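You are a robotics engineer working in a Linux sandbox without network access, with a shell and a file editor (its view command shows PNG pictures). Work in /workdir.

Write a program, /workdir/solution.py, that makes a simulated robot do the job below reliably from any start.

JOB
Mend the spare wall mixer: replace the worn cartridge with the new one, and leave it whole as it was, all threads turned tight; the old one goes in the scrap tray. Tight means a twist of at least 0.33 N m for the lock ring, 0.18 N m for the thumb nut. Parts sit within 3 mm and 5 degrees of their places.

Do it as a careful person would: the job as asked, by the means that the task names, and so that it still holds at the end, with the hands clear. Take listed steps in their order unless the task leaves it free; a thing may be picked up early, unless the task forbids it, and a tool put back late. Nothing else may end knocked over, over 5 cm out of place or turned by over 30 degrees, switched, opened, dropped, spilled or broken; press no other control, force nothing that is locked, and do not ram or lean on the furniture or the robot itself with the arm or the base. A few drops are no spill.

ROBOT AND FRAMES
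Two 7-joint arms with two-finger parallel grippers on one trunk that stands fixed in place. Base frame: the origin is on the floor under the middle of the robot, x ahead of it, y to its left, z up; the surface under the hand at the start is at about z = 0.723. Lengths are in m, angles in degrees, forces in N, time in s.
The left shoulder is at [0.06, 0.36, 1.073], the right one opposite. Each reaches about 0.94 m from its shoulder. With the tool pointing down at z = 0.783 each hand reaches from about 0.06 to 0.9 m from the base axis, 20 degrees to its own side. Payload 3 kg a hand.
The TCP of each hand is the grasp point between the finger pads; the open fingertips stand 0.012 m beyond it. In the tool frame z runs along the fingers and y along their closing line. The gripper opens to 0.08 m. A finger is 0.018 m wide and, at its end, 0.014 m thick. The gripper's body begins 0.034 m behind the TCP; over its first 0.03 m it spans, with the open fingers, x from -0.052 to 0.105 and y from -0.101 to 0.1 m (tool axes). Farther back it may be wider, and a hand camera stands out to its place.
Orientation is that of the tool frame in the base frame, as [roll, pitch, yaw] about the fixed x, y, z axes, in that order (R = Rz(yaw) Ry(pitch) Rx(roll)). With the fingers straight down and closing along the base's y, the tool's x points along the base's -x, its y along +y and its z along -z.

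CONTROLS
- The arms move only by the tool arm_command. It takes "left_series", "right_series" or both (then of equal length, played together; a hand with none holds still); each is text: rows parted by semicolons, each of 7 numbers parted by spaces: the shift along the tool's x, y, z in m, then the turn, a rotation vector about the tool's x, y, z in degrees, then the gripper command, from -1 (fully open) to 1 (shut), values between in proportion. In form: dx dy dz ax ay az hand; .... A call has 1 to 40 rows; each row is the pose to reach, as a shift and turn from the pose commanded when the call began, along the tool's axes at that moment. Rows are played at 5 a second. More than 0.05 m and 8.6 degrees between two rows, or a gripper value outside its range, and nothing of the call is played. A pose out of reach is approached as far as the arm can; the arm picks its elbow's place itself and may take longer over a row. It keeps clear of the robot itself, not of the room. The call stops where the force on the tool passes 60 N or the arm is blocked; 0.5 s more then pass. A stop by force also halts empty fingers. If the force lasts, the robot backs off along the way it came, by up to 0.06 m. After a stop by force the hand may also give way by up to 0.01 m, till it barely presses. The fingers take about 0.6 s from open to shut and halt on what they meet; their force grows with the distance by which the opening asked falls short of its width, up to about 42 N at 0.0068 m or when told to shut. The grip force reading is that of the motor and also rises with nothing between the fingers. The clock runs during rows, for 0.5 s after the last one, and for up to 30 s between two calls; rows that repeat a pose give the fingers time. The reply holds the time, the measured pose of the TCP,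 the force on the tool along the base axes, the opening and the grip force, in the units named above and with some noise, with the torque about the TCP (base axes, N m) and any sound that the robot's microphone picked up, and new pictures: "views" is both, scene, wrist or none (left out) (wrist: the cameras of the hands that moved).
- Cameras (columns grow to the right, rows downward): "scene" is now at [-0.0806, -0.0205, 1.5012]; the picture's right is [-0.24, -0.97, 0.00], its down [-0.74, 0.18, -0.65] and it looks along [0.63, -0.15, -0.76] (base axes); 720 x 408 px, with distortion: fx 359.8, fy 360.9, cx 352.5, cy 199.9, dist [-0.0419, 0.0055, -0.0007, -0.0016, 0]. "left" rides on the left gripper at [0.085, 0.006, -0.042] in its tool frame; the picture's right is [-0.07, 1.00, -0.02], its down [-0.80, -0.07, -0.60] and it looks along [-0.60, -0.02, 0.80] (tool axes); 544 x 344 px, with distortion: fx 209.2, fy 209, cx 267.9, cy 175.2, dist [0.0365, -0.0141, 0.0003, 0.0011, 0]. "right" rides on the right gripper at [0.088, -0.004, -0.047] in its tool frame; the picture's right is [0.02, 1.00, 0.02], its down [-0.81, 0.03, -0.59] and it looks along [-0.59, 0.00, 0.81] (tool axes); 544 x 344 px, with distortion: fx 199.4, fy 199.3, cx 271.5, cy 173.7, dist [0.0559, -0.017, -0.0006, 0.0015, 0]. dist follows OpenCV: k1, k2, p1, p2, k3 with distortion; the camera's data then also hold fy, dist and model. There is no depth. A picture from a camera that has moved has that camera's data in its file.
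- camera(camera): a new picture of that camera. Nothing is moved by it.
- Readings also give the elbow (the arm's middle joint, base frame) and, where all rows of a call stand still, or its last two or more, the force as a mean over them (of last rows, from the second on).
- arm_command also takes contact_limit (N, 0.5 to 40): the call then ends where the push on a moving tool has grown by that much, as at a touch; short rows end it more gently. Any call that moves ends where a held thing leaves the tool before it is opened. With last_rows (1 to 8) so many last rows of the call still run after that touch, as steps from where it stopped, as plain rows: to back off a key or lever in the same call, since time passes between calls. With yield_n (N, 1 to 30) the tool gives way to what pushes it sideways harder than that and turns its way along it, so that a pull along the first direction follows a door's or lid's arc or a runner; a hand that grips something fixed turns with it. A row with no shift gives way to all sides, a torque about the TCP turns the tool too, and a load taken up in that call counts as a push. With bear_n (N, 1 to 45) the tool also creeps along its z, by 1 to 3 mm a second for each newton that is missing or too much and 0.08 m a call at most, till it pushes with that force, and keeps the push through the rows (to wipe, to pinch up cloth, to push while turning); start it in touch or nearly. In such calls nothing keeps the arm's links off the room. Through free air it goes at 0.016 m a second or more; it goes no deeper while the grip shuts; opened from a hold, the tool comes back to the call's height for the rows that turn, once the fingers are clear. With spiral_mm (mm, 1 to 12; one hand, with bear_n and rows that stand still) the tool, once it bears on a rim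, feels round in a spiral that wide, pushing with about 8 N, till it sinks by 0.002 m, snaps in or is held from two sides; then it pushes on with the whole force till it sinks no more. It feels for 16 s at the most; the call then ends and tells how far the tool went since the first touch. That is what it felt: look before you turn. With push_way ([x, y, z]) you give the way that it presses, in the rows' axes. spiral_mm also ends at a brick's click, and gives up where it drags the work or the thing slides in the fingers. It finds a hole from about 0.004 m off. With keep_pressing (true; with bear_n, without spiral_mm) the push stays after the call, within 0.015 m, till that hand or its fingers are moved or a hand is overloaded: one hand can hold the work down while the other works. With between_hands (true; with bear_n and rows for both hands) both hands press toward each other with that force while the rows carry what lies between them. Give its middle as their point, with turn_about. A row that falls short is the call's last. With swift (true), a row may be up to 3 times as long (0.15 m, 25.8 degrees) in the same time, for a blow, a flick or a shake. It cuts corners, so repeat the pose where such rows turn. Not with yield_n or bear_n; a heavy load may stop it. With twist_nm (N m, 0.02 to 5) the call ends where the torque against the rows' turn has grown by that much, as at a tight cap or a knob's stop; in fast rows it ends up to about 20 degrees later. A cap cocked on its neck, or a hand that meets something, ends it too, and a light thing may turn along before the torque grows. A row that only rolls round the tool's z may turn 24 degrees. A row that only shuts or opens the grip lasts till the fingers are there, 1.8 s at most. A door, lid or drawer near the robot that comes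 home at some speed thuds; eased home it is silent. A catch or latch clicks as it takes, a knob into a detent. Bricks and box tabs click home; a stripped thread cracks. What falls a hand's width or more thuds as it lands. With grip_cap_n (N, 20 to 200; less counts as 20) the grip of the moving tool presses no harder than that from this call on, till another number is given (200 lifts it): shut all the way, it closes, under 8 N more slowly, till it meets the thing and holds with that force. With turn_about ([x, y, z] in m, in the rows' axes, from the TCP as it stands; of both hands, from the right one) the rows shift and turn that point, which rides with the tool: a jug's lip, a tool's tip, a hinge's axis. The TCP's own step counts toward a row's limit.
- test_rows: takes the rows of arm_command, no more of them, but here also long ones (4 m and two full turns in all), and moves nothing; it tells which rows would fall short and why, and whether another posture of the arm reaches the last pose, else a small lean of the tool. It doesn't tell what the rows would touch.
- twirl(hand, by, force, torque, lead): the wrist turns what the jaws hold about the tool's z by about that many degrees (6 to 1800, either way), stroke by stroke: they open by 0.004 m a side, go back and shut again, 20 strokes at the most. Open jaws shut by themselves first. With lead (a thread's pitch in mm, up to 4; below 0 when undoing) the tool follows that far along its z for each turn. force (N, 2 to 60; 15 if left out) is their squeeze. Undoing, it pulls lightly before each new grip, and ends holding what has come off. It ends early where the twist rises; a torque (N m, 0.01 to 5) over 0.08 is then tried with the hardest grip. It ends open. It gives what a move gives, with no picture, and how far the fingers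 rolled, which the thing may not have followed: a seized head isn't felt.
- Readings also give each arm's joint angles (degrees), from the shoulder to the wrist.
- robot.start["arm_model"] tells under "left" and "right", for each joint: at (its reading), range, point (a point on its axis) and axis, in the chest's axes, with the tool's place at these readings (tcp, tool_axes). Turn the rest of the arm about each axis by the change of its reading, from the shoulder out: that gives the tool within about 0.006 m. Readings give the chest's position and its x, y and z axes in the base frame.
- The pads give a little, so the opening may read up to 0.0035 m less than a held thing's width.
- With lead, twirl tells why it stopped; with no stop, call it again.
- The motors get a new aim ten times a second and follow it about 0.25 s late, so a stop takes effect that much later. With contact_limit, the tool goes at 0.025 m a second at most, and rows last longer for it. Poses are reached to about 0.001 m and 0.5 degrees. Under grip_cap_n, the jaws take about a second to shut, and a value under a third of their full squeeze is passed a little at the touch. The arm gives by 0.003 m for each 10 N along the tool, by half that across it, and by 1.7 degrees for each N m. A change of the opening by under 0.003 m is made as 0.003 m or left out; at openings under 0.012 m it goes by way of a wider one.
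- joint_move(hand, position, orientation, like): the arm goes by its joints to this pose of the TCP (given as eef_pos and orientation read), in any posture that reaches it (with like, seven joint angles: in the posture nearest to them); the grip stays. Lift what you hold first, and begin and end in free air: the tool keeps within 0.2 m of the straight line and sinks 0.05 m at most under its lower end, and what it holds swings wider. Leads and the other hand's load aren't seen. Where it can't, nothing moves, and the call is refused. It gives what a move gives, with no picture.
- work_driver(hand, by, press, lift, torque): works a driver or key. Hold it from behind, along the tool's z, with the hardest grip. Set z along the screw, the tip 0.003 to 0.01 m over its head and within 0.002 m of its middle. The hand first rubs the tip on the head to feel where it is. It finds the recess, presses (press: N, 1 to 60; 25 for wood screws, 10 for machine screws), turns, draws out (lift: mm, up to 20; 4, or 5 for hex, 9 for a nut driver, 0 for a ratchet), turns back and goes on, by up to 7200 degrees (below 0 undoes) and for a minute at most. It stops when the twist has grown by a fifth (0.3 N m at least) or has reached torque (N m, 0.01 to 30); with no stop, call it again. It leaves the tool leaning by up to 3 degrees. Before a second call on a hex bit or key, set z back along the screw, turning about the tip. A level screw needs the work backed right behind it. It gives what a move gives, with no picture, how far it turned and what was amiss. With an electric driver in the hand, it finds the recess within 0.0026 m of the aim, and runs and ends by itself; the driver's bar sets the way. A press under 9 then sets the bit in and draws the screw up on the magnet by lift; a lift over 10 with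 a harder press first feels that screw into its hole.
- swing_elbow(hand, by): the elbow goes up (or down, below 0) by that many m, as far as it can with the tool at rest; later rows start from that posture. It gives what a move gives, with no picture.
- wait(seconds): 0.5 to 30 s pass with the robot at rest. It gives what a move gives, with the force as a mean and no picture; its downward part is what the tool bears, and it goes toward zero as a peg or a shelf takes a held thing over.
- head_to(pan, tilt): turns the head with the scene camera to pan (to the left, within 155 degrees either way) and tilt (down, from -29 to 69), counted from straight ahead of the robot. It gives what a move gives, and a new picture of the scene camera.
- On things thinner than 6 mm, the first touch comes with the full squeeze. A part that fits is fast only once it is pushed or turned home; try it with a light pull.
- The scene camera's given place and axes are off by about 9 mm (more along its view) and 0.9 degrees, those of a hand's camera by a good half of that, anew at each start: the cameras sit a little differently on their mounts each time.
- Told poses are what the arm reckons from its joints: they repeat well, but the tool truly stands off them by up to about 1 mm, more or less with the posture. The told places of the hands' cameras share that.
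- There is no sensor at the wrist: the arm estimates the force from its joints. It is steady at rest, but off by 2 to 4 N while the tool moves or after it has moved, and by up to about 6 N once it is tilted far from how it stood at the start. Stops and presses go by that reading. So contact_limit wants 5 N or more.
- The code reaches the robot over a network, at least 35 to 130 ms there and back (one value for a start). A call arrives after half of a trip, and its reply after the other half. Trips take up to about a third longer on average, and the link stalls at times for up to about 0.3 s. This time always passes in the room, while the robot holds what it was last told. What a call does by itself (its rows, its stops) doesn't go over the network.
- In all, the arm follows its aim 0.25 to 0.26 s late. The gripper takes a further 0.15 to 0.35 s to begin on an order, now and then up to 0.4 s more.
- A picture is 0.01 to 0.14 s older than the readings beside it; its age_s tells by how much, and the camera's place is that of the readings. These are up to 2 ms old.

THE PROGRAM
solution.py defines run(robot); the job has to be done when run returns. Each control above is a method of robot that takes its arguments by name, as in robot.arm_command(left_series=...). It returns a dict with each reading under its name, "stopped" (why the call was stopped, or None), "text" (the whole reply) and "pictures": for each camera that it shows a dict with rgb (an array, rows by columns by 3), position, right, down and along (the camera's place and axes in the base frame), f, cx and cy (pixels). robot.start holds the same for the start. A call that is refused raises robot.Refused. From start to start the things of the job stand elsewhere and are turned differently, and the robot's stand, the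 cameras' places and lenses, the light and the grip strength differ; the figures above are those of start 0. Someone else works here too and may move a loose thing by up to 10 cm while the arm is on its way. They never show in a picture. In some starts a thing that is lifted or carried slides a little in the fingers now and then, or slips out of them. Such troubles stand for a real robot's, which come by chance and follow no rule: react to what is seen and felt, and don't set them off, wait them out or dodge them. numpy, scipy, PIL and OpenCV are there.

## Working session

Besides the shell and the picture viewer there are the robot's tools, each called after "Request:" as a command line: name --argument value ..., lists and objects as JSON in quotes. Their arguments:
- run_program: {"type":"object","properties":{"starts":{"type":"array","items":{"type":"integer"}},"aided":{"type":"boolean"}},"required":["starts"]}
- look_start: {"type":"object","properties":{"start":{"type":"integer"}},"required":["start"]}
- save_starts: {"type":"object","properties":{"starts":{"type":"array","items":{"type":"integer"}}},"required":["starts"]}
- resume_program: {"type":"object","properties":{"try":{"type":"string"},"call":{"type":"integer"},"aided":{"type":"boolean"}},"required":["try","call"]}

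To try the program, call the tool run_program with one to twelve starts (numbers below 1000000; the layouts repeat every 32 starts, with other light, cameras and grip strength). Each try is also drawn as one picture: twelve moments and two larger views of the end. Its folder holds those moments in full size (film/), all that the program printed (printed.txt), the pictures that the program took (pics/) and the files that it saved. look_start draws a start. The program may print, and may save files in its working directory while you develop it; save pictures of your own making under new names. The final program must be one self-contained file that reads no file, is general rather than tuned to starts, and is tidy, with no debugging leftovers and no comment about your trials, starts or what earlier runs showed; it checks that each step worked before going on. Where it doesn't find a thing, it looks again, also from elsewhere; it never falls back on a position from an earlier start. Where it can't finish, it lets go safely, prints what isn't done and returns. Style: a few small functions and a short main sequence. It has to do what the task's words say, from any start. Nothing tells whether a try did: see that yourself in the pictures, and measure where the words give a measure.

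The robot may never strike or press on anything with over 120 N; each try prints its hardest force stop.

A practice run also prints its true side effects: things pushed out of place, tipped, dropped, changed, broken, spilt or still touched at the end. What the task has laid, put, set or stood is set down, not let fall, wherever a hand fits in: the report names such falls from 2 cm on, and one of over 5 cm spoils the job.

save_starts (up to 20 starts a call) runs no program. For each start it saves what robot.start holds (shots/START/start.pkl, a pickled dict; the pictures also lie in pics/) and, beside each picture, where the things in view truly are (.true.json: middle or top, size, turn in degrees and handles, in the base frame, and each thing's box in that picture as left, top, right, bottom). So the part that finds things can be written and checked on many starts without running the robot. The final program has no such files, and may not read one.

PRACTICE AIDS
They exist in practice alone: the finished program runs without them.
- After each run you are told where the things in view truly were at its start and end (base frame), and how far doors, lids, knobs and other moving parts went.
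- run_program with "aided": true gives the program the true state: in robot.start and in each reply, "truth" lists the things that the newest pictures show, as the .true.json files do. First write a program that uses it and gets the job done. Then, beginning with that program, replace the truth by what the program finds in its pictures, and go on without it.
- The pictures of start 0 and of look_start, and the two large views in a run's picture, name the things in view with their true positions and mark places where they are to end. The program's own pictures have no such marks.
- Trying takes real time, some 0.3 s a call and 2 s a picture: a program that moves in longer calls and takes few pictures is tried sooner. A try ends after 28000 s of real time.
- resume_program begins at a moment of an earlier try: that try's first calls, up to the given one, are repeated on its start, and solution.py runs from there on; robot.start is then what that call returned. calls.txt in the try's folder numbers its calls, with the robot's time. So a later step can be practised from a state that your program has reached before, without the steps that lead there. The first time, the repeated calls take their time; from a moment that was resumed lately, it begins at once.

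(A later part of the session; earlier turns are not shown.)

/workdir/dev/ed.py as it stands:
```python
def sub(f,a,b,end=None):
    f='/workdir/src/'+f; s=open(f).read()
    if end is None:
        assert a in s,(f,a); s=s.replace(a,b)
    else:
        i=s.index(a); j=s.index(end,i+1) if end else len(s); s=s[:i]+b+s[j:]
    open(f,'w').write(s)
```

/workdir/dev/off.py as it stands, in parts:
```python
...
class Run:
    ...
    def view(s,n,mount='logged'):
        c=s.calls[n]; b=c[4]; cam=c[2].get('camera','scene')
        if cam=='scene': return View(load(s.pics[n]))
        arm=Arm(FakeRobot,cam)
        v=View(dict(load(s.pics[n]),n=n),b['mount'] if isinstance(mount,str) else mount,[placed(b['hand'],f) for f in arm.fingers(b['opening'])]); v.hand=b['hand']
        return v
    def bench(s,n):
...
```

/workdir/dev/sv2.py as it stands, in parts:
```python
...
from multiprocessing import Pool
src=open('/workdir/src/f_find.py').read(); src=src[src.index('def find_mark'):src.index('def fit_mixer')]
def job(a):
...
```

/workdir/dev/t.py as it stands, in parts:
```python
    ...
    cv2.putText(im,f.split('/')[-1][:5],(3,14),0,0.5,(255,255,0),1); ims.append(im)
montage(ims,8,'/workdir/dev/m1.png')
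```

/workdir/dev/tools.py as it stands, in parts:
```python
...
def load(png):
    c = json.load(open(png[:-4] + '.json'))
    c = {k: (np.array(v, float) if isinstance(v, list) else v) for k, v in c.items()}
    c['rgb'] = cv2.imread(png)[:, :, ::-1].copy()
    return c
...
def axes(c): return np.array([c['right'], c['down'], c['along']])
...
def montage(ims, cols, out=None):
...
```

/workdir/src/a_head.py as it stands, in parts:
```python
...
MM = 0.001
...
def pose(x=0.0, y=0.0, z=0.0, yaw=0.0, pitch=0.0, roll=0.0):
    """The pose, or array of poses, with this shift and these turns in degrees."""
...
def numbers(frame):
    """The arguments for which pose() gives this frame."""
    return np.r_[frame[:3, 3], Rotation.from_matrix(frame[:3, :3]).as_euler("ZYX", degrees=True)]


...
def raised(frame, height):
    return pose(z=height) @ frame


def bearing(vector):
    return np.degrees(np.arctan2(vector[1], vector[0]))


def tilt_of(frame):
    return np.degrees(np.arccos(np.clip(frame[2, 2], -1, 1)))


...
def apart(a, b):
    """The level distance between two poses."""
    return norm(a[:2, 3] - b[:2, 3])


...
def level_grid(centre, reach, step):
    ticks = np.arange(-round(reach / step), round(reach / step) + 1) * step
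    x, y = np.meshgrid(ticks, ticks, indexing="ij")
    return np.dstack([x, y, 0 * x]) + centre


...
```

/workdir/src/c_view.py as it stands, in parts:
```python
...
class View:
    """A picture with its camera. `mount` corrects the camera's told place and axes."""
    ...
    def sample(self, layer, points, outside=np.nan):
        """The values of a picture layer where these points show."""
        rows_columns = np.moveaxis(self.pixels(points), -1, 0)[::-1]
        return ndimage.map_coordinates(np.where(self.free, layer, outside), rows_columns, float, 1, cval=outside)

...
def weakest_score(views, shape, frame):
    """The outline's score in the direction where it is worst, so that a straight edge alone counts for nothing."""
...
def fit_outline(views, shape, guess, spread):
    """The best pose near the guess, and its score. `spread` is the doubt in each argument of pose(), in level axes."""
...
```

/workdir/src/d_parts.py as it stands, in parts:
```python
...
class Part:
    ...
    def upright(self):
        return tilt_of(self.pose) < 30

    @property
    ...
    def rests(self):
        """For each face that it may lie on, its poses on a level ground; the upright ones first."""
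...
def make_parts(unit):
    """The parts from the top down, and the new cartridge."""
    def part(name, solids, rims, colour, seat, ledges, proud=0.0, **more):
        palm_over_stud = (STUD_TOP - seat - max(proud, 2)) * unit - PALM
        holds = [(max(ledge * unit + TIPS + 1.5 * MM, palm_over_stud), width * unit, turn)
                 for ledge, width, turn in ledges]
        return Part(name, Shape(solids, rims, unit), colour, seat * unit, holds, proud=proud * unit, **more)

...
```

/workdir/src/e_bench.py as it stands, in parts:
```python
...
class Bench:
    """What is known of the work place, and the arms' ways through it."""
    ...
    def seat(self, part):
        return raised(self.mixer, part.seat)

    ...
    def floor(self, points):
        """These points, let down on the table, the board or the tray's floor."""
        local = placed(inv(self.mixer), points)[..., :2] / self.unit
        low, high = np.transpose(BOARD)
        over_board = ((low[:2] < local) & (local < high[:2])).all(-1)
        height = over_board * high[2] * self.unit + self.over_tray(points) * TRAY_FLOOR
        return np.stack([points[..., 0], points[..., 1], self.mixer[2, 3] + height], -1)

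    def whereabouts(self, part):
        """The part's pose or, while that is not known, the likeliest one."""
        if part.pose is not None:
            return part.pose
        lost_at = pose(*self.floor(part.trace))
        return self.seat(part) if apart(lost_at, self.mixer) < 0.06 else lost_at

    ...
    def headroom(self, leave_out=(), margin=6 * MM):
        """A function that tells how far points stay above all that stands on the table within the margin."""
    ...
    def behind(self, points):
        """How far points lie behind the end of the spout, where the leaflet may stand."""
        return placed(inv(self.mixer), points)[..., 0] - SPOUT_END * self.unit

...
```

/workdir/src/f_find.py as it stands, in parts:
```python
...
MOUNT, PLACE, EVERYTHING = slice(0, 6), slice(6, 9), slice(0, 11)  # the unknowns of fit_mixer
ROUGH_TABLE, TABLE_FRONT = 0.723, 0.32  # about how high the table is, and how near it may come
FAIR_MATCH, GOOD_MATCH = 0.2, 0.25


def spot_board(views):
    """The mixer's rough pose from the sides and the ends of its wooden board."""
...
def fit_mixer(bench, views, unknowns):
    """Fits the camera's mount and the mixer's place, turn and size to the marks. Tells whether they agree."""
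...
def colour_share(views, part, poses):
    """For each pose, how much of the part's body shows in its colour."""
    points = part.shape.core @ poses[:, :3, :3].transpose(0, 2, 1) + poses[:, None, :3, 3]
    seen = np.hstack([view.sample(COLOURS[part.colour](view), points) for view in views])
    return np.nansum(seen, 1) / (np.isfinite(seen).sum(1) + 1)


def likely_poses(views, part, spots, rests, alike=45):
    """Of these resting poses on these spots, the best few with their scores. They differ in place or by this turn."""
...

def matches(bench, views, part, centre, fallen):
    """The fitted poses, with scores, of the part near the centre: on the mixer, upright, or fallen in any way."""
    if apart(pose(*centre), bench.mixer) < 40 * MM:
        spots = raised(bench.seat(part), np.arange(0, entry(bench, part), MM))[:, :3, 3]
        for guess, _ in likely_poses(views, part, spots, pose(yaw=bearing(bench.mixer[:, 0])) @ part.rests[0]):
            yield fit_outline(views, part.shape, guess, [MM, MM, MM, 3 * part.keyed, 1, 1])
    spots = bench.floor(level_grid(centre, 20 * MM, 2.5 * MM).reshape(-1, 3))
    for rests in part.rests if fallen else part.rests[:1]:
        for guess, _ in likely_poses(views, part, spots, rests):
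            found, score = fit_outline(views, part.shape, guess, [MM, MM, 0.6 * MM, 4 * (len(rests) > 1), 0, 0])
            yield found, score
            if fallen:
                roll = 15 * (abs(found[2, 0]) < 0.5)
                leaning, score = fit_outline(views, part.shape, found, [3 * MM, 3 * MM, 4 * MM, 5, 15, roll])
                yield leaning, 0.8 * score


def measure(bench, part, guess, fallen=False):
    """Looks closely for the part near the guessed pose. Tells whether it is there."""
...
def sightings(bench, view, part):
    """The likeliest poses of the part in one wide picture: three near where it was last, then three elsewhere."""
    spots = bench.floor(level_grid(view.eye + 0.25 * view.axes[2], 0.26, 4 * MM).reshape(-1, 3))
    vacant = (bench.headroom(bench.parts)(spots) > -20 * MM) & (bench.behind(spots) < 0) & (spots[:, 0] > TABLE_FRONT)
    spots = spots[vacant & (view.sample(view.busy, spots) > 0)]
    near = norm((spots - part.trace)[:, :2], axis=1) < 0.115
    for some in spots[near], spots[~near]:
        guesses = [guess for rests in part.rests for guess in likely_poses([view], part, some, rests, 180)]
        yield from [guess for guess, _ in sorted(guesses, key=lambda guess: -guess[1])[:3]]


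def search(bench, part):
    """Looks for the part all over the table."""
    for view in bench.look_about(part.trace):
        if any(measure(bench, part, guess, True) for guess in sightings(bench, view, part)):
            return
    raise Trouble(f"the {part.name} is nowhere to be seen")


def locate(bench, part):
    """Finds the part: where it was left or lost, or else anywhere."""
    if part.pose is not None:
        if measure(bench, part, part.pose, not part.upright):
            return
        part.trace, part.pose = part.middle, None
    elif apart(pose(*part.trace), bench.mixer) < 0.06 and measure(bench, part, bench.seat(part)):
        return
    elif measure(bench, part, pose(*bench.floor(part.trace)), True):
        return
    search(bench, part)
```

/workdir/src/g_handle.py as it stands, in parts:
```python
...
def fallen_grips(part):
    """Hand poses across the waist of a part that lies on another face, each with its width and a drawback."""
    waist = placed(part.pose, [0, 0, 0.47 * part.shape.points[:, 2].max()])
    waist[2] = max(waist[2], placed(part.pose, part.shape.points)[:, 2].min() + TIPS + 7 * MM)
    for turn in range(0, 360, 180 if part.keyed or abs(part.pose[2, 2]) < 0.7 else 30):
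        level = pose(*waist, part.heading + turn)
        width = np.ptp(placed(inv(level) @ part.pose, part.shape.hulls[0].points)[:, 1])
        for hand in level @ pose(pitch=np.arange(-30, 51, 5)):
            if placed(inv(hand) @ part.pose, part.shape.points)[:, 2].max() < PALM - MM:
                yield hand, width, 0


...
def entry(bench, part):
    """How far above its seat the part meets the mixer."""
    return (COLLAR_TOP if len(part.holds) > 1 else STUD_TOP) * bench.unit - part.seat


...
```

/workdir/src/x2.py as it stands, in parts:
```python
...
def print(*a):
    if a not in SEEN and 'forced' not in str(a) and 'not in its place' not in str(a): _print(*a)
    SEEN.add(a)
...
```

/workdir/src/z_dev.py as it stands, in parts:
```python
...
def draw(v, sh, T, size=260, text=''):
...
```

Request:
run_program --starts '[324,325,326,327,328,329,330,331,332,333,334,335]'

```text
start 324: the program ran to its end; ended at 1445 s after 622 calls; force stops 0; side effects: none; picture: runs/063_start324/film.png
truly, at the start (base frame, m): new cartridge middle [0.544, -0.114, 0.764], turned -6.0 degrees; cover sleeve middle [0.66, 0.028, 0.818], turned -101.0 degrees; mixer lever middle [0.624, 0.036, 0.848], turned -101.0 degrees; thumb nut middle [0.66, 0.028, 0.868], turned -101.0 degrees; scrap top [0.678, -0.175, 0.728], turned 2.0 degrees; scrap tray middle [0.678, -0.175, 0.738], turned 2.0 degrees
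truly, at the end (base frame, m): cover sleeve middle [0.661, 0.028, 0.818], turned -101.0 degrees; mixer lever middle [0.624, 0.035, 0.848], turned -101.0 degrees; thumb nut middle [0.66, 0.028, 0.868], turned 65.0 degrees; worn cartridge middle [0.673, -0.176, 0.768], turned -105.0 degrees; scrap top [0.678, -0.175, 0.728], turned 2.0 degrees
The mixer is mended, and the worn cartridge is in the scrap tray.

start 325: the program ran to its end; ended at 1419 s after 597 calls; force stops 0; side effects: none; picture: runs/063_start325/film.png
truly, at the start (base frame, m): new cartridge middle [0.611, 0.115, 0.756], turned -5.0 degrees; cover sleeve middle [0.656, 0.275, 0.811], turned -86.0 degrees; mixer lever middle [0.619, 0.272, 0.841], turned -86.0 degrees; thumb nut middle [0.656, 0.275, 0.861], turned -86.0 degrees; scrap top [0.663, -0.051, 0.72], turned -68.0 degrees; scrap tray middle [0.663, -0.051, 0.729], turned -68.0 degrees
truly, at the end (base frame, m): cover sleeve middle [0.657, 0.275, 0.811], turned -86.0 degrees; mixer lever middle [0.619, 0.273, 0.841], turned -87.0 degrees; thumb nut middle [0.656, 0.275, 0.861], turned 178.0 degrees; worn cartridge middle [0.659, -0.053, 0.76], turned -82.0 degrees; scrap top [0.663, -0.051, 0.72], turned -68.0 degrees
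The mixer is mended, and the worn cartridge is in the scrap tray.

start 326: the program ran to its end; ended at 1405 s after 615 calls; force stops 0; side effects: none; picture: runs/063_start326/film.png
truly, at the start (base frame, m): new cartridge middle [0.531, -0.081, 0.764], turned -36.0 degrees; cover sleeve middle [0.651, 0.119, 0.819], turned -85.0 degrees; mixer lever middle [0.614, 0.115, 0.849], turned -85.0 degrees; thumb nut middle [0.651, 0.119, 0.87], turned 78.0 degrees; scrap top [0.728, -0.156, 0.728], turned 176.0 degrees; scrap tray middle [0.728, -0.156, 0.737], turned 176.0 degrees
truly, at the end (base frame, m): cover sleeve middle [0.652, 0.119, 0.819], turned -86.0 degrees; mixer lever middle [0.614, 0.115, 0.849], turned -85.0 degrees; thumb nut middle [0.651, 0.119, 0.869], turned 49.0 degrees; worn cartridge middle [0.72, -0.157, 0.768], turned -93.0 degrees; scrap top [0.728, -0.157, 0.728], turned 176.0 degrees
The mixer is mended, and the worn cartridge is in the scrap tray.

start 327: the program ran to its end; ended at 1416 s after 626 calls; force stops 0; side effects: none; picture: runs/063_start327/film.png
truly, at the start (base frame, m): new cartridge middle [0.648, -0.092, 0.761], turned -176.0 degrees; cover sleeve middle [0.692, 0.054, 0.813], turned -95.0 degrees; mixer lever middle [0.657, 0.057, 0.839], turned -95.0 degrees; thumb nut middle [0.692, 0.054, 0.861], turned 13.0 degrees; scrap top [0.674, -0.254, 0.728], turned -76.0 degrees; scrap tray middle [0.674, -0.254, 0.738], turned -76.0 degrees
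truly, at the end (base frame, m): cover sleeve middle [0.692, 0.054, 0.812], turned -94.0 degrees; mixer lever middle [0.657, 0.057, 0.84], turned -94.0 degrees; thumb nut middle [0.692, 0.054, 0.859], turned -4.0 degrees; worn cartridge middle [0.668, -0.253, 0.765], turned -90.0 degrees; scrap top [0.674, -0.254, 0.728], turned -76.0 degrees
The mixer is mended, and the worn cartridge is in the scrap tray.

start 328: the program ran to its end; ended at 4138 s after 2219 calls; force stops 0; side effects: mx ring was turned back after it was tightened; picture: runs/063_start328/film.png
truly, at the start (base frame, m): new cartridge middle [0.696, -0.317, 0.77], turned -172.0 degrees; cover sleeve middle [0.73, -0.136, 0.826], turned -105.0 degrees; mixer lever middle [0.693, -0.127, 0.857], turned -105.0 degrees; thumb nut middle [0.73, -0.136, 0.878], turned -105.0 degrees; scrap top [0.724, -0.425, 0.733], turned -100.0 degrees; scrap tray middle [0.724, -0.425, 0.742], turned -100.0 degrees
truly, at the end (base frame, m): new cartridge middle [0.696, -0.317, 0.77], turned -172.0 degrees; cover sleeve middle [0.727, -0.149, 0.856], turned 89.0 degrees; mixer lever middle [0.564, 0.092, 0.74], turned -104.0 degrees; lock ring middle [0.73, -0.136, 0.825], turned -32.0 degrees; thumb nut middle [0.557, -0.008, 0.739], turned -104.0 degrees; scrap top [0.724, -0.425, 0.733], turned -100.0 degrees
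Setback: the part slipped out of the fingers.
Setback: the hand met something on its way down.
Setback: the hand met something on its way down.
Setback: the hand met something on its way down.
Setback: the hand met something on its way down.
Setback: the hand met something on its way down.
Setback: the cover sleeve is nowhere to be seen.
Setback: the hand met something on its way down.
Setback: the hand met something on its way down.
Setback: the hand met something on its way down.
Setback: the hand met something on its way down.
The mixer is not mended: the hand met something on its way down.
The thumb nut is not in its place.
The lever is not in its place.
The cover sleeve is not in its place.
The worn cartridge is not in its place.
The new cartridge is not in its place.

start 329: the program ran to its end; ended at 2022 s after 828 calls; force stops 0; side effects: none; picture: runs/063_start329/film.png
truly, at the start (base frame, m): new cartridge middle [0.554, 0.141, 0.757], turned 0.0 degrees; cover sleeve middle [0.725, 0.175, 0.807], turned -92.0 degrees; mixer lever middle [0.691, 0.176, 0.834], turned -92.0 degrees; thumb nut middle [0.725, 0.175, 0.854], turned -160.0 degrees; scrap top [0.708, -0.158, 0.724], turned -88.0 degrees; scrap tray middle [0.708, -0.158, 0.734], turned -88.0 degrees
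truly, at the end (base frame, m): cover sleeve middle [0.726, 0.174, 0.807], turned -93.0 degrees; mixer lever middle [0.691, 0.176, 0.835], turned -92.0 degrees; thumb nut middle [0.725, 0.175, 0.853], turned -4.0 degrees; worn cartridge middle [0.7, -0.158, 0.761], turned -103.0 degrees; scrap top [0.708, -0.158, 0.724], turned -88.0 degrees
Setback: the part slipped out of the fingers.
Setback: the part slipped out of the fingers.
The mixer is mended, and the worn cartridge is in the scrap tray.

start 330: the program ran to its end; ended at 1326 s after 563 calls; force stops 0; side effects: none; picture: runs/063_start330/film.png
truly, at the start (base frame, m): new cartridge middle [0.546, 0.136, 0.761], turned -23.0 degrees; cover sleeve middle [0.643, 0.295, 0.817], turned -82.0 degrees; mixer lever middle [0.605, 0.289, 0.847], turned -82.0 degrees; thumb nut middle [0.643, 0.295, 0.868], turned -82.0 degrees; scrap top [0.709, -0.051, 0.723], turned -68.0 degrees; scrap tray middle [0.709, -0.051, 0.733], turned -68.0 degrees
truly, at the end (base frame, m): cover sleeve middle [0.644, 0.295, 0.817], turned -80.0 degrees; mixer lever middle [0.606, 0.289, 0.847], turned -82.0 degrees; thumb nut middle [0.643, 0.295, 0.868], turned -39.0 degrees; worn cartridge middle [0.706, -0.054, 0.765], turned -82.0 degrees; scrap top [0.709, -0.051, 0.723], turned -68.0 degrees
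The mixer is mended, and the worn cartridge is in the scrap tray.

start 331: the program ran to its end; ended at 1449 s after 564 calls; force stops 0; side effects: none; picture: runs/063_start331/film.png
truly, at the start (base frame, m): new cartridge middle [0.682, 0.214, 0.749], turned -8.0 degrees; cover sleeve middle [0.751, 0.349, 0.8], turned -75.0 degrees; mixer lever middle [0.717, 0.34, 0.828], turned -75.0 degrees; thumb nut middle [0.751, 0.349, 0.848], turned 51.0 degrees; scrap top [0.769, 0.096, 0.716], turned 26.0 degrees
truly, at the end (base frame, m): cover sleeve middle [0.752, 0.349, 0.8], turned -75.0 degrees; mixer lever middle [0.718, 0.34, 0.828], turned -75.0 degrees; thumb nut middle [0.751, 0.349, 0.847], turned -121.0 degrees; worn cartridge middle [0.767, 0.095, 0.753], turned -79.0 degrees; scrap top [0.769, 0.096, 0.716], turned 26.0 degrees
The mixer is mended, and the worn cartridge is in the scrap tray.

start 332: the program ran to its end; ended at 1432 s after 608 calls; force stops 0; side effects: none; picture: runs/063_start332/film.png
truly, at the start (base frame, m): new cartridge middle [0.491, 0.239, 0.75], turned 11.0 degrees; cover sleeve middle [0.669, 0.349, 0.805], turned -76.0 degrees; mixer lever middle [0.633, 0.34, 0.834], turned -76.0 degrees; thumb nut middle [0.669, 0.349, 0.854], turned -76.0 degrees; scrap top [0.736, 0.099, 0.714], turned -74.0 degrees
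truly, at the end (base frame, m): cover sleeve middle [0.669, 0.35, 0.804], turned -76.0 degrees; mixer lever middle [0.633, 0.34, 0.834], turned -77.0 degrees; thumb nut middle [0.669, 0.349, 0.854], turned 21.0 degrees; worn cartridge middle [0.733, 0.098, 0.754], turned -74.0 degrees; scrap top [0.736, 0.099, 0.714], turned -74.0 degrees
The mixer is mended, and the worn cartridge is in the scrap tray.

start 333: the program ran to its end; ended at 1772 s after 765 calls; force stops 0; side effects: none; picture: runs/063_start333/film.png
truly, at the start (base frame, m): new cartridge middle [0.614, 0.33, 0.755], turned 130.0 degrees; cover sleeve middle [0.735, 0.24, 0.811], turned -89.0 degrees; mixer lever middle [0.696, 0.239, 0.841], turned -88.0 degrees; thumb nut middle [0.735, 0.24, 0.863], turned 177.0 degrees; scrap top [0.745, -0.067, 0.718], turned -102.0 degrees
truly, at the end (base frame, m): cover sleeve middle [0.735, 0.24, 0.811], turned -104.0 degrees; mixer lever middle [0.697, 0.239, 0.842], turned -88.0 degrees; thumb nut middle [0.735, 0.24, 0.863], turned -161.0 degrees; worn cartridge middle [0.741, -0.068, 0.759], turned -87.0 degrees; scrap top [0.747, -0.069, 0.718], turned -102.0 degrees
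Setback: the part slid down in the fingers.
Setback: the left arm falls short.
Setback: the part slipped out of the fingers.
The mixer is mended, and the worn cartridge is in the scrap tray.

start 334: the program ran to its end; ended at 1512 s after 660 calls; force stops 0; side effects: none; picture: runs/063_start334/film.png
truly, at the start (base frame, m): new cartridge middle [0.71, -0.13, 0.76], turned -47.0 degrees; cover sleeve middle [0.721, 0.106, 0.815], turned -87.0 degrees; mixer lever middle [0.684, 0.103, 0.845], turned -87.0 degrees; thumb nut middle [0.721, 0.106, 0.865], turned -87.0 degrees; scrap top [0.737, -0.222, 0.724], turned -86.0 degrees; scrap tray middle [0.737, -0.222, 0.733], turned -86.0 degrees
truly, at the end (base frame, m): cover sleeve middle [0.721, 0.106, 0.815], turned -87.0 degrees; mixer lever middle [0.685, 0.102, 0.845], turned -86.0 degrees; thumb nut middle [0.721, 0.106, 0.865], turned -6.0 degrees; worn cartridge middle [0.728, -0.222, 0.764], turned -87.0 degrees; scrap top [0.737, -0.222, 0.724], turned -86.0 degrees
The mixer is mended, and the worn cartridge is in the scrap tray.

start 335: the program ran to its end; ended at 1342 s after 576 calls; force stops 0; side effects: none; picture: runs/063_start335/film.png
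truly, at the start (base frame, m): new cartridge middle [0.733, 0.009, 0.764], turned -67.0 degrees; cover sleeve middle [0.622, 0.172, 0.818], turned -80.0 degrees; mixer lever middle [0.586, 0.165, 0.845], turned -80.0 degrees; thumb nut middle [0.622, 0.172, 0.869], turned 133.0 degrees; scrap top [0.621, -0.121, 0.729], turned -139.0 degrees; scrap tray middle [0.621, -0.121, 0.739], turned -139.0 degrees
truly, at the end (base frame, m): cover sleeve middle [0.622, 0.172, 0.818], turned -79.0 degrees; mixer lever middle [0.587, 0.164, 0.847], turned -78.0 degrees; thumb nut middle [0.622, 0.172, 0.867], turned -178.0 degrees; worn cartridge middle [0.621, -0.12, 0.768], turned -79.0 degrees; scrap top [0.621, -0.121, 0.729], turned -139.0 degrees
The mixer is mended, and the worn cartridge is in the scrap tray.
```

View /workdir/runs/063_start328/film.png

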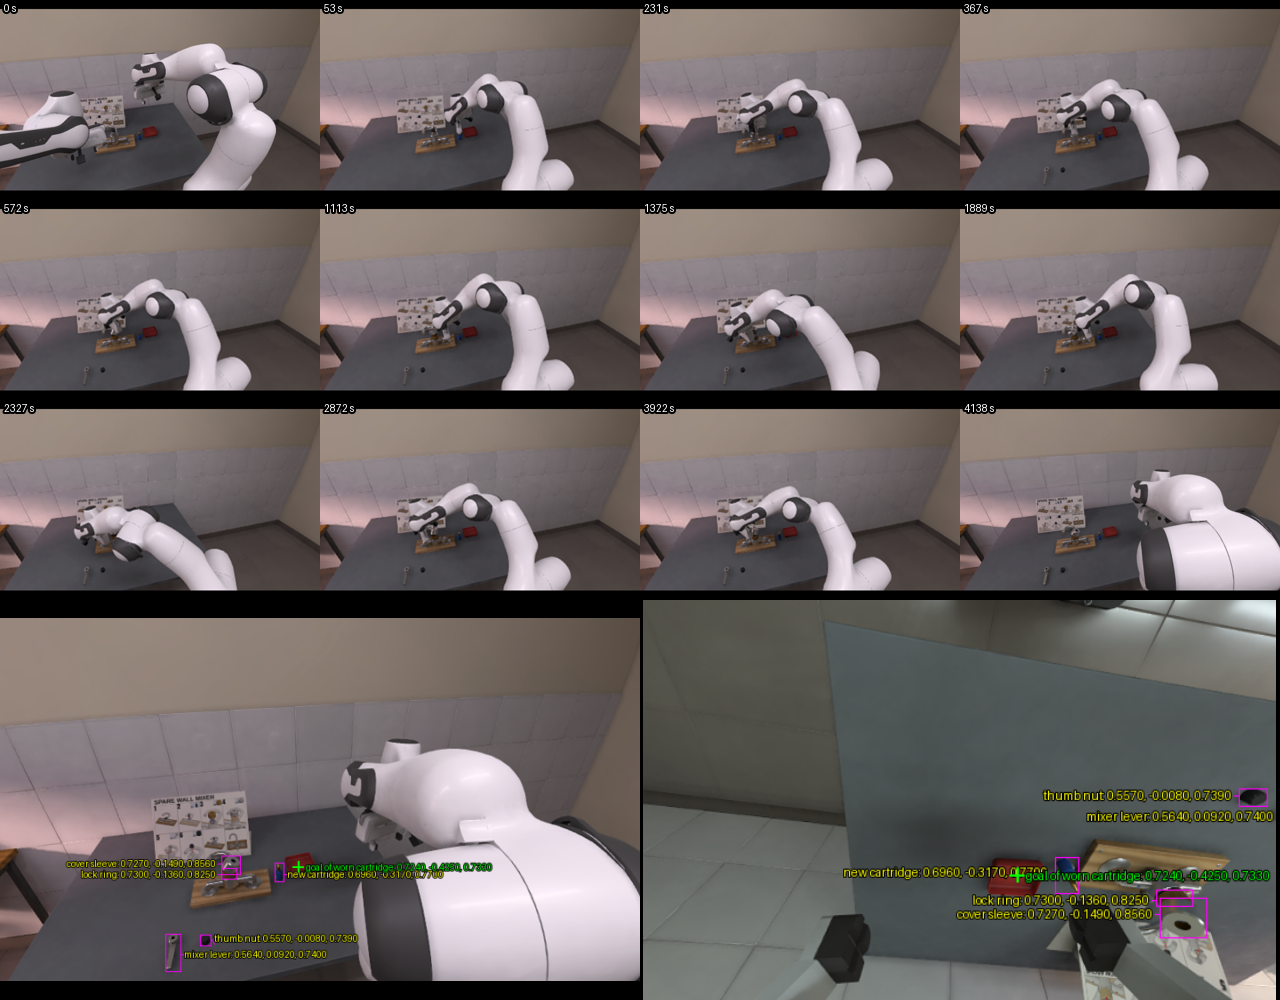

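```bash
cd /workdir; sed -n 140,300p runs/063_start328/calls.txt | awk '{printf "%s:%s:%s ", $1,$2,substr($4,1,3)}'; echo; grep twirl runs/063_start328/calls.txt | awk '{printf "%s ", $1}'
```

```text
140:341.8:cam 141:346.8:arm 142:348.1:arm 143:348.3:cam 144:351.3:arm 145:351.4:cam 146:358.5:arm 147:362.1:arm 148:362.2:cam 149:367.2:arm 150:368.5:arm 151:368.6:cam 152:371.7:arm 153:371.8:cam 154:374.6:arm 155:375.4:arm 156:376.6:arm 157:378.6:arm 158:379.5:arm 159:380.3:arm 160:381.3:arm 161:382.1:arm 162:382.9:arm 163:383.7:arm 164:385.6:arm 165:390.3:arm 166:391.7:arm 167:393.1:arm 168:394.1:arm 169:395.1:arm 170:396.8:arm 171:398.2:arm 172:399.6:arm 173:402.6:arm 174:402.7:cam 175:407.8:arm 176:408.8:arm 177:408.9:cam 178:412.3:arm 179:412.4:cam 180:414.2:arm 181:417.2:arm 182:417.3:cam 183:422.4:arm 184:423.6:arm 185:423.7:cam 186:426.7:arm 187:428.9:arm 188:429.8:arm 189:429.9:cam 190:431.9:arm 191:433.6:arm 192:433.7:cam 193:437.1:arm 194:438.8:arm 195:439.6:arm 196:439.7:cam 197:444.7:arm 198:445.9:arm 199:446.1:cam 200:449.2:arm 201:451.1:arm 202:451.9:arm 203:452.0:cam 204:456.4:arm 205:459.2:arm 206:461.0:arm 207:462.0:arm 208:462.1:cam 209:463.1:arm 210:468.1:arm 211:469.1:arm 212:470.4:arm 213:471.2:arm 214:471.3:cam 215:472.1:arm 216:475.4:arm 217:475.5:cam 218:480.0:arm 219:483.4:arm 220:486.0:arm 221:487.0:arm 222:487.1:cam 223:488.5:arm 224:493.5:arm 225:494.8:arm 226:497.4:arm 227:498.2:arm 228:498.3:cam 229:499.7:arm 230:503.1:arm 231:505.5:arm 232:506.3:arm 233:507.3:arm 234:508.2:arm 235:509.8:arm 236:511.4:arm 237:512.8:arm 238:516.0:arm 239:517.6:arm 240:518.5:arm 241:518.6:cam 242:523.6:arm 243:524.6:arm 244:524.7:cam 245:527.8:arm 246:527.9:cam 247:529.7:arm 248:533.0:arm 249:533.1:cam 250:538.2:arm 251:539.4:arm 252:539.5:cam 253:542.8:arm 254:545.0:arm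 255:545.8:arm 256:545.9:cam 257:547.7:arm 258:549.3:arm 259:549.4:cam 260:552.9:arm 261:555.0:arm 262:555.8:arm 263:556.8:arm 264:557.6:arm 265:559.2:arm 266:560.7:arm 267:562.1:arm 268:563.3:arm 269:564.9:arm 270:565.7:arm 271:565.8:cam 272:570.9:arm 273:571.9:arm 274:572.0:cam 275:575.1:arm 276:575.2:cam 277:577.0:arm 278:580.1:arm 279:580.2:cam 280:585.2:arm 281:586.4:arm 282:586.5:cam 283:589.8:arm 284:592.0:arm 285:592.8:arm 286:592.9:cam 287:594.6:arm 288:596.2:arm 289:596.4:cam 290:600.1:arm 291:600.2:cam 292:605.2:arm 293:606.5:arm 294:606.7:cam 295:609.7:arm 296:612.3:arm 297:613.1:arm 298:613.2:cam 299:618.0:arm 300:619.4:arm 
60 68 76 84 
```

```bash
cd /workdir/dev; cat > pv.py <<'E'
import sys
from tools import *
# pv.py scale cols run a b  (by file number)
sc=float(sys.argv[1]); ims=[]
fs=sorted(glob.glob('/workdir/runs/%s/pics/*.png'%sys.argv[3]),key=lambda f:int(f.split('/')[-1].split('_')[0]))
R=list(zip(map(int,sys.argv[4::2]),map(int,sys.argv[5::2])))
for f in fs:
    k=int(f.split('/')[-1].split('_')[0])
    if any(a<=k<=b for a,b in R):
        im=cv2.imread(f)[...,::-1][::-1,::-1]; im=cv2.resize(im,None,fx=sc,fy=sc,interpolation=cv2.INTER_AREA); im=(255*(im/255.)**0.75).astype(np.uint8)
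        cv2.putText(im,str(k),(3,14),0,0.5,(255,255,0),1); ims.append(im)
montage(ims,int(sys.argv[2]),'/workdir/dev/m1.png')
E
python3 pv.py 1 3 063_start328 172 180 239 247
```

```text
(no output)
```

View /workdir/dev/m1.png

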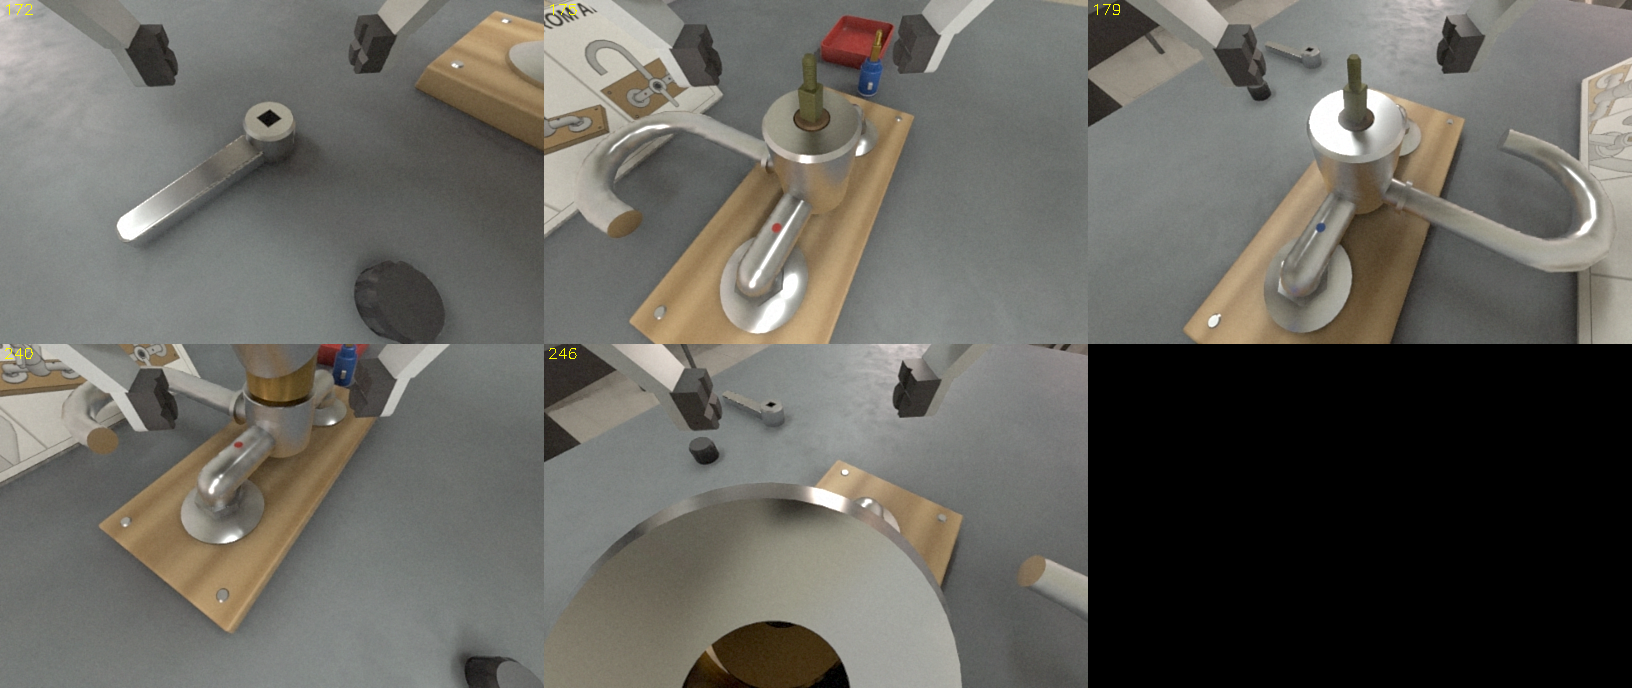

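```bash
cd /workdir/dev; ls ../runs/063_start328/pics | grep png | sort -n | awk -F_ '$1>179 && $1<240' | tr '\n' ' '; python3 pv.py 1 3 063_start328 200 226
```

```text
181_right.png 203_right.png 206_right.png 209_right.png 212_right.png 215_right.png 219_right.png 222_right.png 227_right.png 230_right.png 234_right.png 
```

View /workdir/dev/m1.png

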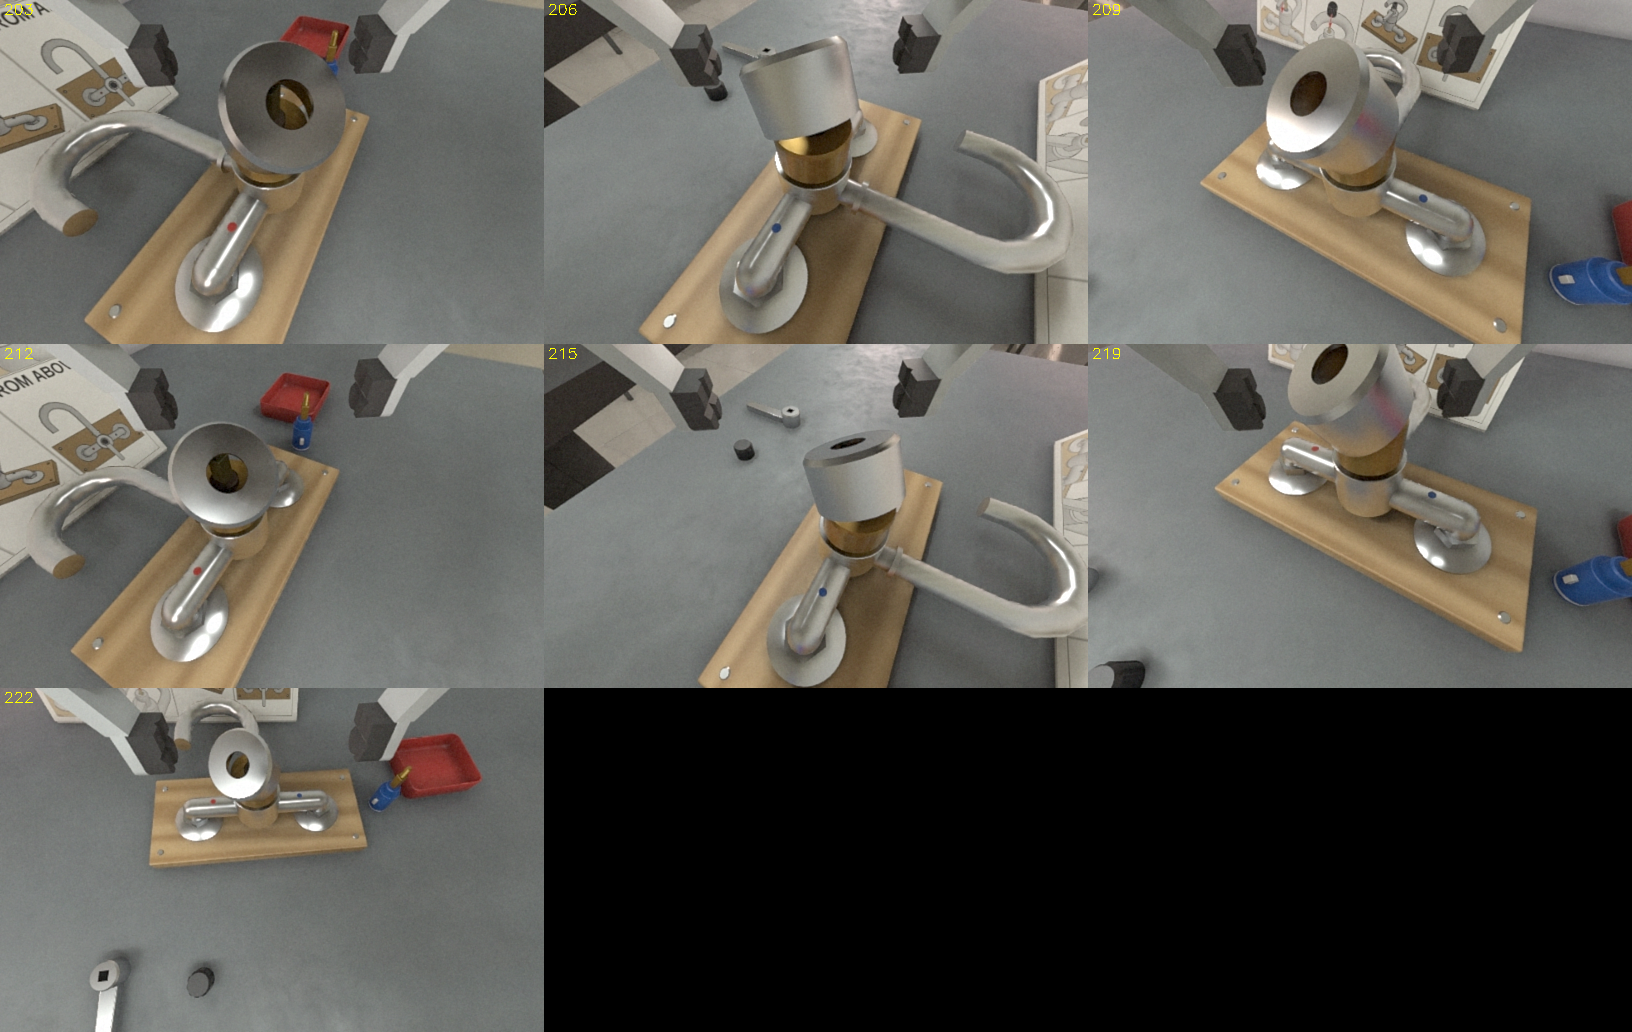

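```bash
cd /workdir/dev; cat mkx.py; cat > e.py <<'E'
from ed import sub
sub('d_parts.py', "        return tilt_of(self.pose) < 30\n", "        return tilt_of(self.pose) < (30 if self.keyed else 12)\n")
sub('g_handle.py', "abs(part.pose[2, 2]) < 0.7 else 30", "abs(part.pose[2, 2]) < 0.98 else 30")
sub('e_bench.py', """    def whereabouts(self, part):""", """    def open_spots(self, centre, reach, step):
        \"\"\"A grid of points around the centre on which a loose part may lie.\"\"\"
        spots = self.floor(level_grid(centre, reach, step).reshape(-1, 3))
        return spots[self.headroom(self.parts)(spots) > -20 * MM]

    def whereabouts(self, part):""")
sub('f_find.py', "FAIR_MATCH, GOOD_MATCH = 0.2, 0.25\n", """FAIR_MATCH, GOOD_MATCH = 0.2, 0.25
ASKEW = np.array([pose(yaw=yaw) @ pose(x=shift * MM, pitch=-lean)  # the ways in which a part may hang on the stud
                  for yaw in range(0, 360, 15) for shift in (0, -4, 4, -8, 8, -12, 12) for lean in range(10, 46, 7)])
""")
sub('f_find.py', """def matches(bench, views, part, centre, fallen):""", """def matches_on_mixer(bench, views, part, fallen):
    \"\"\"The fitted poses, with scores, of the part on or over its seat: straight or, after a fall, also askew.\"\"\"
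    spots = raised(bench.seat(part), np.arange(0, entry(bench, part), MM))[:, :3, 3]
    for guess, _ in likely_poses(views, part, spots, pose(yaw=bearing(bench.mixer[:, 0])) @ part.rests[0]):
        yield fit_outline(views, part.shape, guess, [MM, MM, MM, 3 * part.keyed, 1, 1])
    if fallen:
        for guess, _ in likely_poses(views, part, spots[:-48:-4], ASKEW):
            hanging, score = fit_outline(views, part.shape, guess, [2 * MM, 2 * MM, 2 * MM, 8, 4, 2])
            yield hanging, 0.8 * score


def matches(bench, views, part, centre, fallen):
    \"\"\"The fitted poses, with scores, of the part near the centre: on the mixer, upright, or fallen in any way.\"\"\"
    if apart(pose(*centre), bench.mixer) < 40 * MM:
        yield from matches_on_mixer(bench, views, part, fallen)
    spots = bench.open_spots(centre, 20 * MM, 2.5 * MM)
""", end="    for rests in part.rests if fallen")
sub('f_find.py', """    spots = bench.floor(level_grid(view.eye""", """    spots = bench.open_spots(view.eye + 0.25 * view.axes[2], 0.26, 4 * MM)
    spots = spots[(bench.behind(spots) < 0) & (spots[:, 0] > TABLE_FRONT) & (view.sample(view.busy, spots) > 0)]
""", end="    near = norm")
sub('f_find.py', """    elif apart(pose(*part.trace), bench.mixer) < 0.06 and""", """    if apart(pose(*part.trace), bench.mixer) < 0.06 and measure(bench, part, bench.seat(part), True):
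        return
    if not measure(bench, part, pose(*bench.floor(part.trace)), True):
        search(bench, part)


""", end="")
E
python3 e.py; tail -22 ../src/f_find.py; cat > t.py <<'E'
from off import *
d='/workdir/runs/063_start328/pics/'
fs=sorted(glob.glob(d+'*_right.png'),key=lambda f:int(f.split('/')[-1].split('_')[0]))
B=Bench(FakeRobot); B.arms=B.arms[::-1]; B.arm=B.arms[0]
B.mixer=spot_board([View(load(fs[1]))]); print(fit_mixer(B,[View(load(f)) for f in fs[2:14]],EVERYTHING),numbers(B.mixer),B.unit,B.arm.mount)
pickle.dump((B.mixer,B.unit,B.arm.mount),open('s328.pkl','wb'))
B.parts=make_parts(B.unit); part=B.parts[2]
for ns in ((203,206,209),(175,179,181),(212,215,219)):
    views=[View(load(d+'%d_right.png'%n),B.arm.mount) for n in ns]; t=time.time()
    M=sorted(matches(B,views,part,B.mixer[:3,3],True),key=lambda m:-m[1]); print(time.time()-t)
    for f,s in M[:5]: print(numbers(inv(B.mixer)@f)*[1000,1000,1000,1,1,1],round(tilt_of(f)),'%.2f %.2f'%(s,1.4*weakest_score(views,part.shape,f)),colour_share(views,part,f[None]))
    if ns[0]==203: montage([draw(v,part.shape,M[0][0],400) for v in views],3,'m1.png')
E
python3 t.py
```

```text
# mkx.py RUN N bodyfile -> src/x1.py : bench state as it was after call N
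import pickle,sys,numpy as np
run,n=sys.argv[1],int(sys.argv[2])
C={c[0]:c for c in pickle.load(open(f'/workdir/runs/{run}/calls.pkl','rb'))}
def armof(c): return c[2].get('hand') or c[2].get('camera') or ('left' if 'left_series' in c[2] else 'right' if 'right_series' in c[2] else None)
b=C[n+1][4]; mounts={}
for k in sorted(C):
    if armof(C[k]) and C[k][4]['mount'] is not None: mounts[armof(C[k])]=C[k][4]['mount'].tolist()
L=lambda a: None if a is None else a.tolist()
open('/workdir/src/x1.py','w').write(f'''
def make_bench(robot):
    A = lambda a: None if a is None else np.array(a)
    bench = Bench(robot); bench.mixer, bench.unit, bench.tray, bench.grip = A({L(b['mixer'])}), {float(b['unit'])}, A({L(b['tray'])}), A({L(b['grip'])})
    bench.arms.sort(key=lambda arm: norm(bench.mixer[:3, 3] - arm.shoulder))
    for arm in bench.arms:
        arm.mount = A({mounts}.get(arm.name)); arm.gap = arm.opening
        if arm.name == {armof(C[n+1])!r}: bench.arm = arm
    bench.parts = make_parts(bench.unit)
    for p in bench.parts:
        p.pose = A({ {k:L(v) for k,v in b['poses'].items()} }[p.name]); p.trace = placed(bench.mixer, [-0.1, 0, 0])
        if p.name == {b['held']!r}: bench.held, bench.arm.gap, bench.arm.holding = p, 0, bench.arm.opening
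    return bench
'''+open(sys.argv[3]).read())


def search(bench, part):
    """Looks for the part all over the table."""
    for view in bench.look_about(part.trace):
        if any(measure(bench, part, guess, True) for guess in sightings(bench, view, part)):
            return
    raise Trouble(f"the {part.name} is nowhere to be seen")


def locate(bench, part):
    """Finds the part: where it was left or lost, or else anywhere."""
    if part.pose is not None:
        if measure(bench, part, part.pose, not part.upright):
            return
        part.trace, part.pose = part.middle, None
    if apart(pose(*part.trace), bench.mixer) < 0.06 and measure(bench, part, bench.seat(part), True):
        return
    if not measure(bench, part, pose(*bench.floor(part.trace)), True):
        search(bench, part)


True [  0.73  -0.14   0.73 -14.66   0.     0.  ] 0.0011300482272762577 [ 0.01  0.   -0.    0.01 -0.    0.01]
2.407731771469116
[ -1.97   1.94 112.05 -25.62 -33.7   -3.37] 34 0.35 0.51 [0.88]
[ 0.15 -0.24 82.81  0.   -1.93 -2.38] 3 0.16 0.17 [0.62]
2.574738025665283
[ 0.92  0.72 78.5  -0.   -1.19  0.99] 2 0.40 0.51 [0.86]
[  5.98  14.32 112.66  55.06 -55.2    1.92] 55 0.11 0.17 [0.8]
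[  12.34    3.54  142.91 -162.65  -36.96   -1.98] 37 0.10 0.13 [0.91]
2.6606931686401367
[ -2.26   2.24 111.36 -27.18 -33.28  -2.84] 33 0.41 0.54 [0.94]
[ 0.07 -0.28 83.31  0.   -4.32 -1.82] 5 0.17 0.17 [0.65]
[ -1.74   0.32 103.38  -0.    -0.8   -2.2 ] 2 0.14 0.14 [0.92]
```

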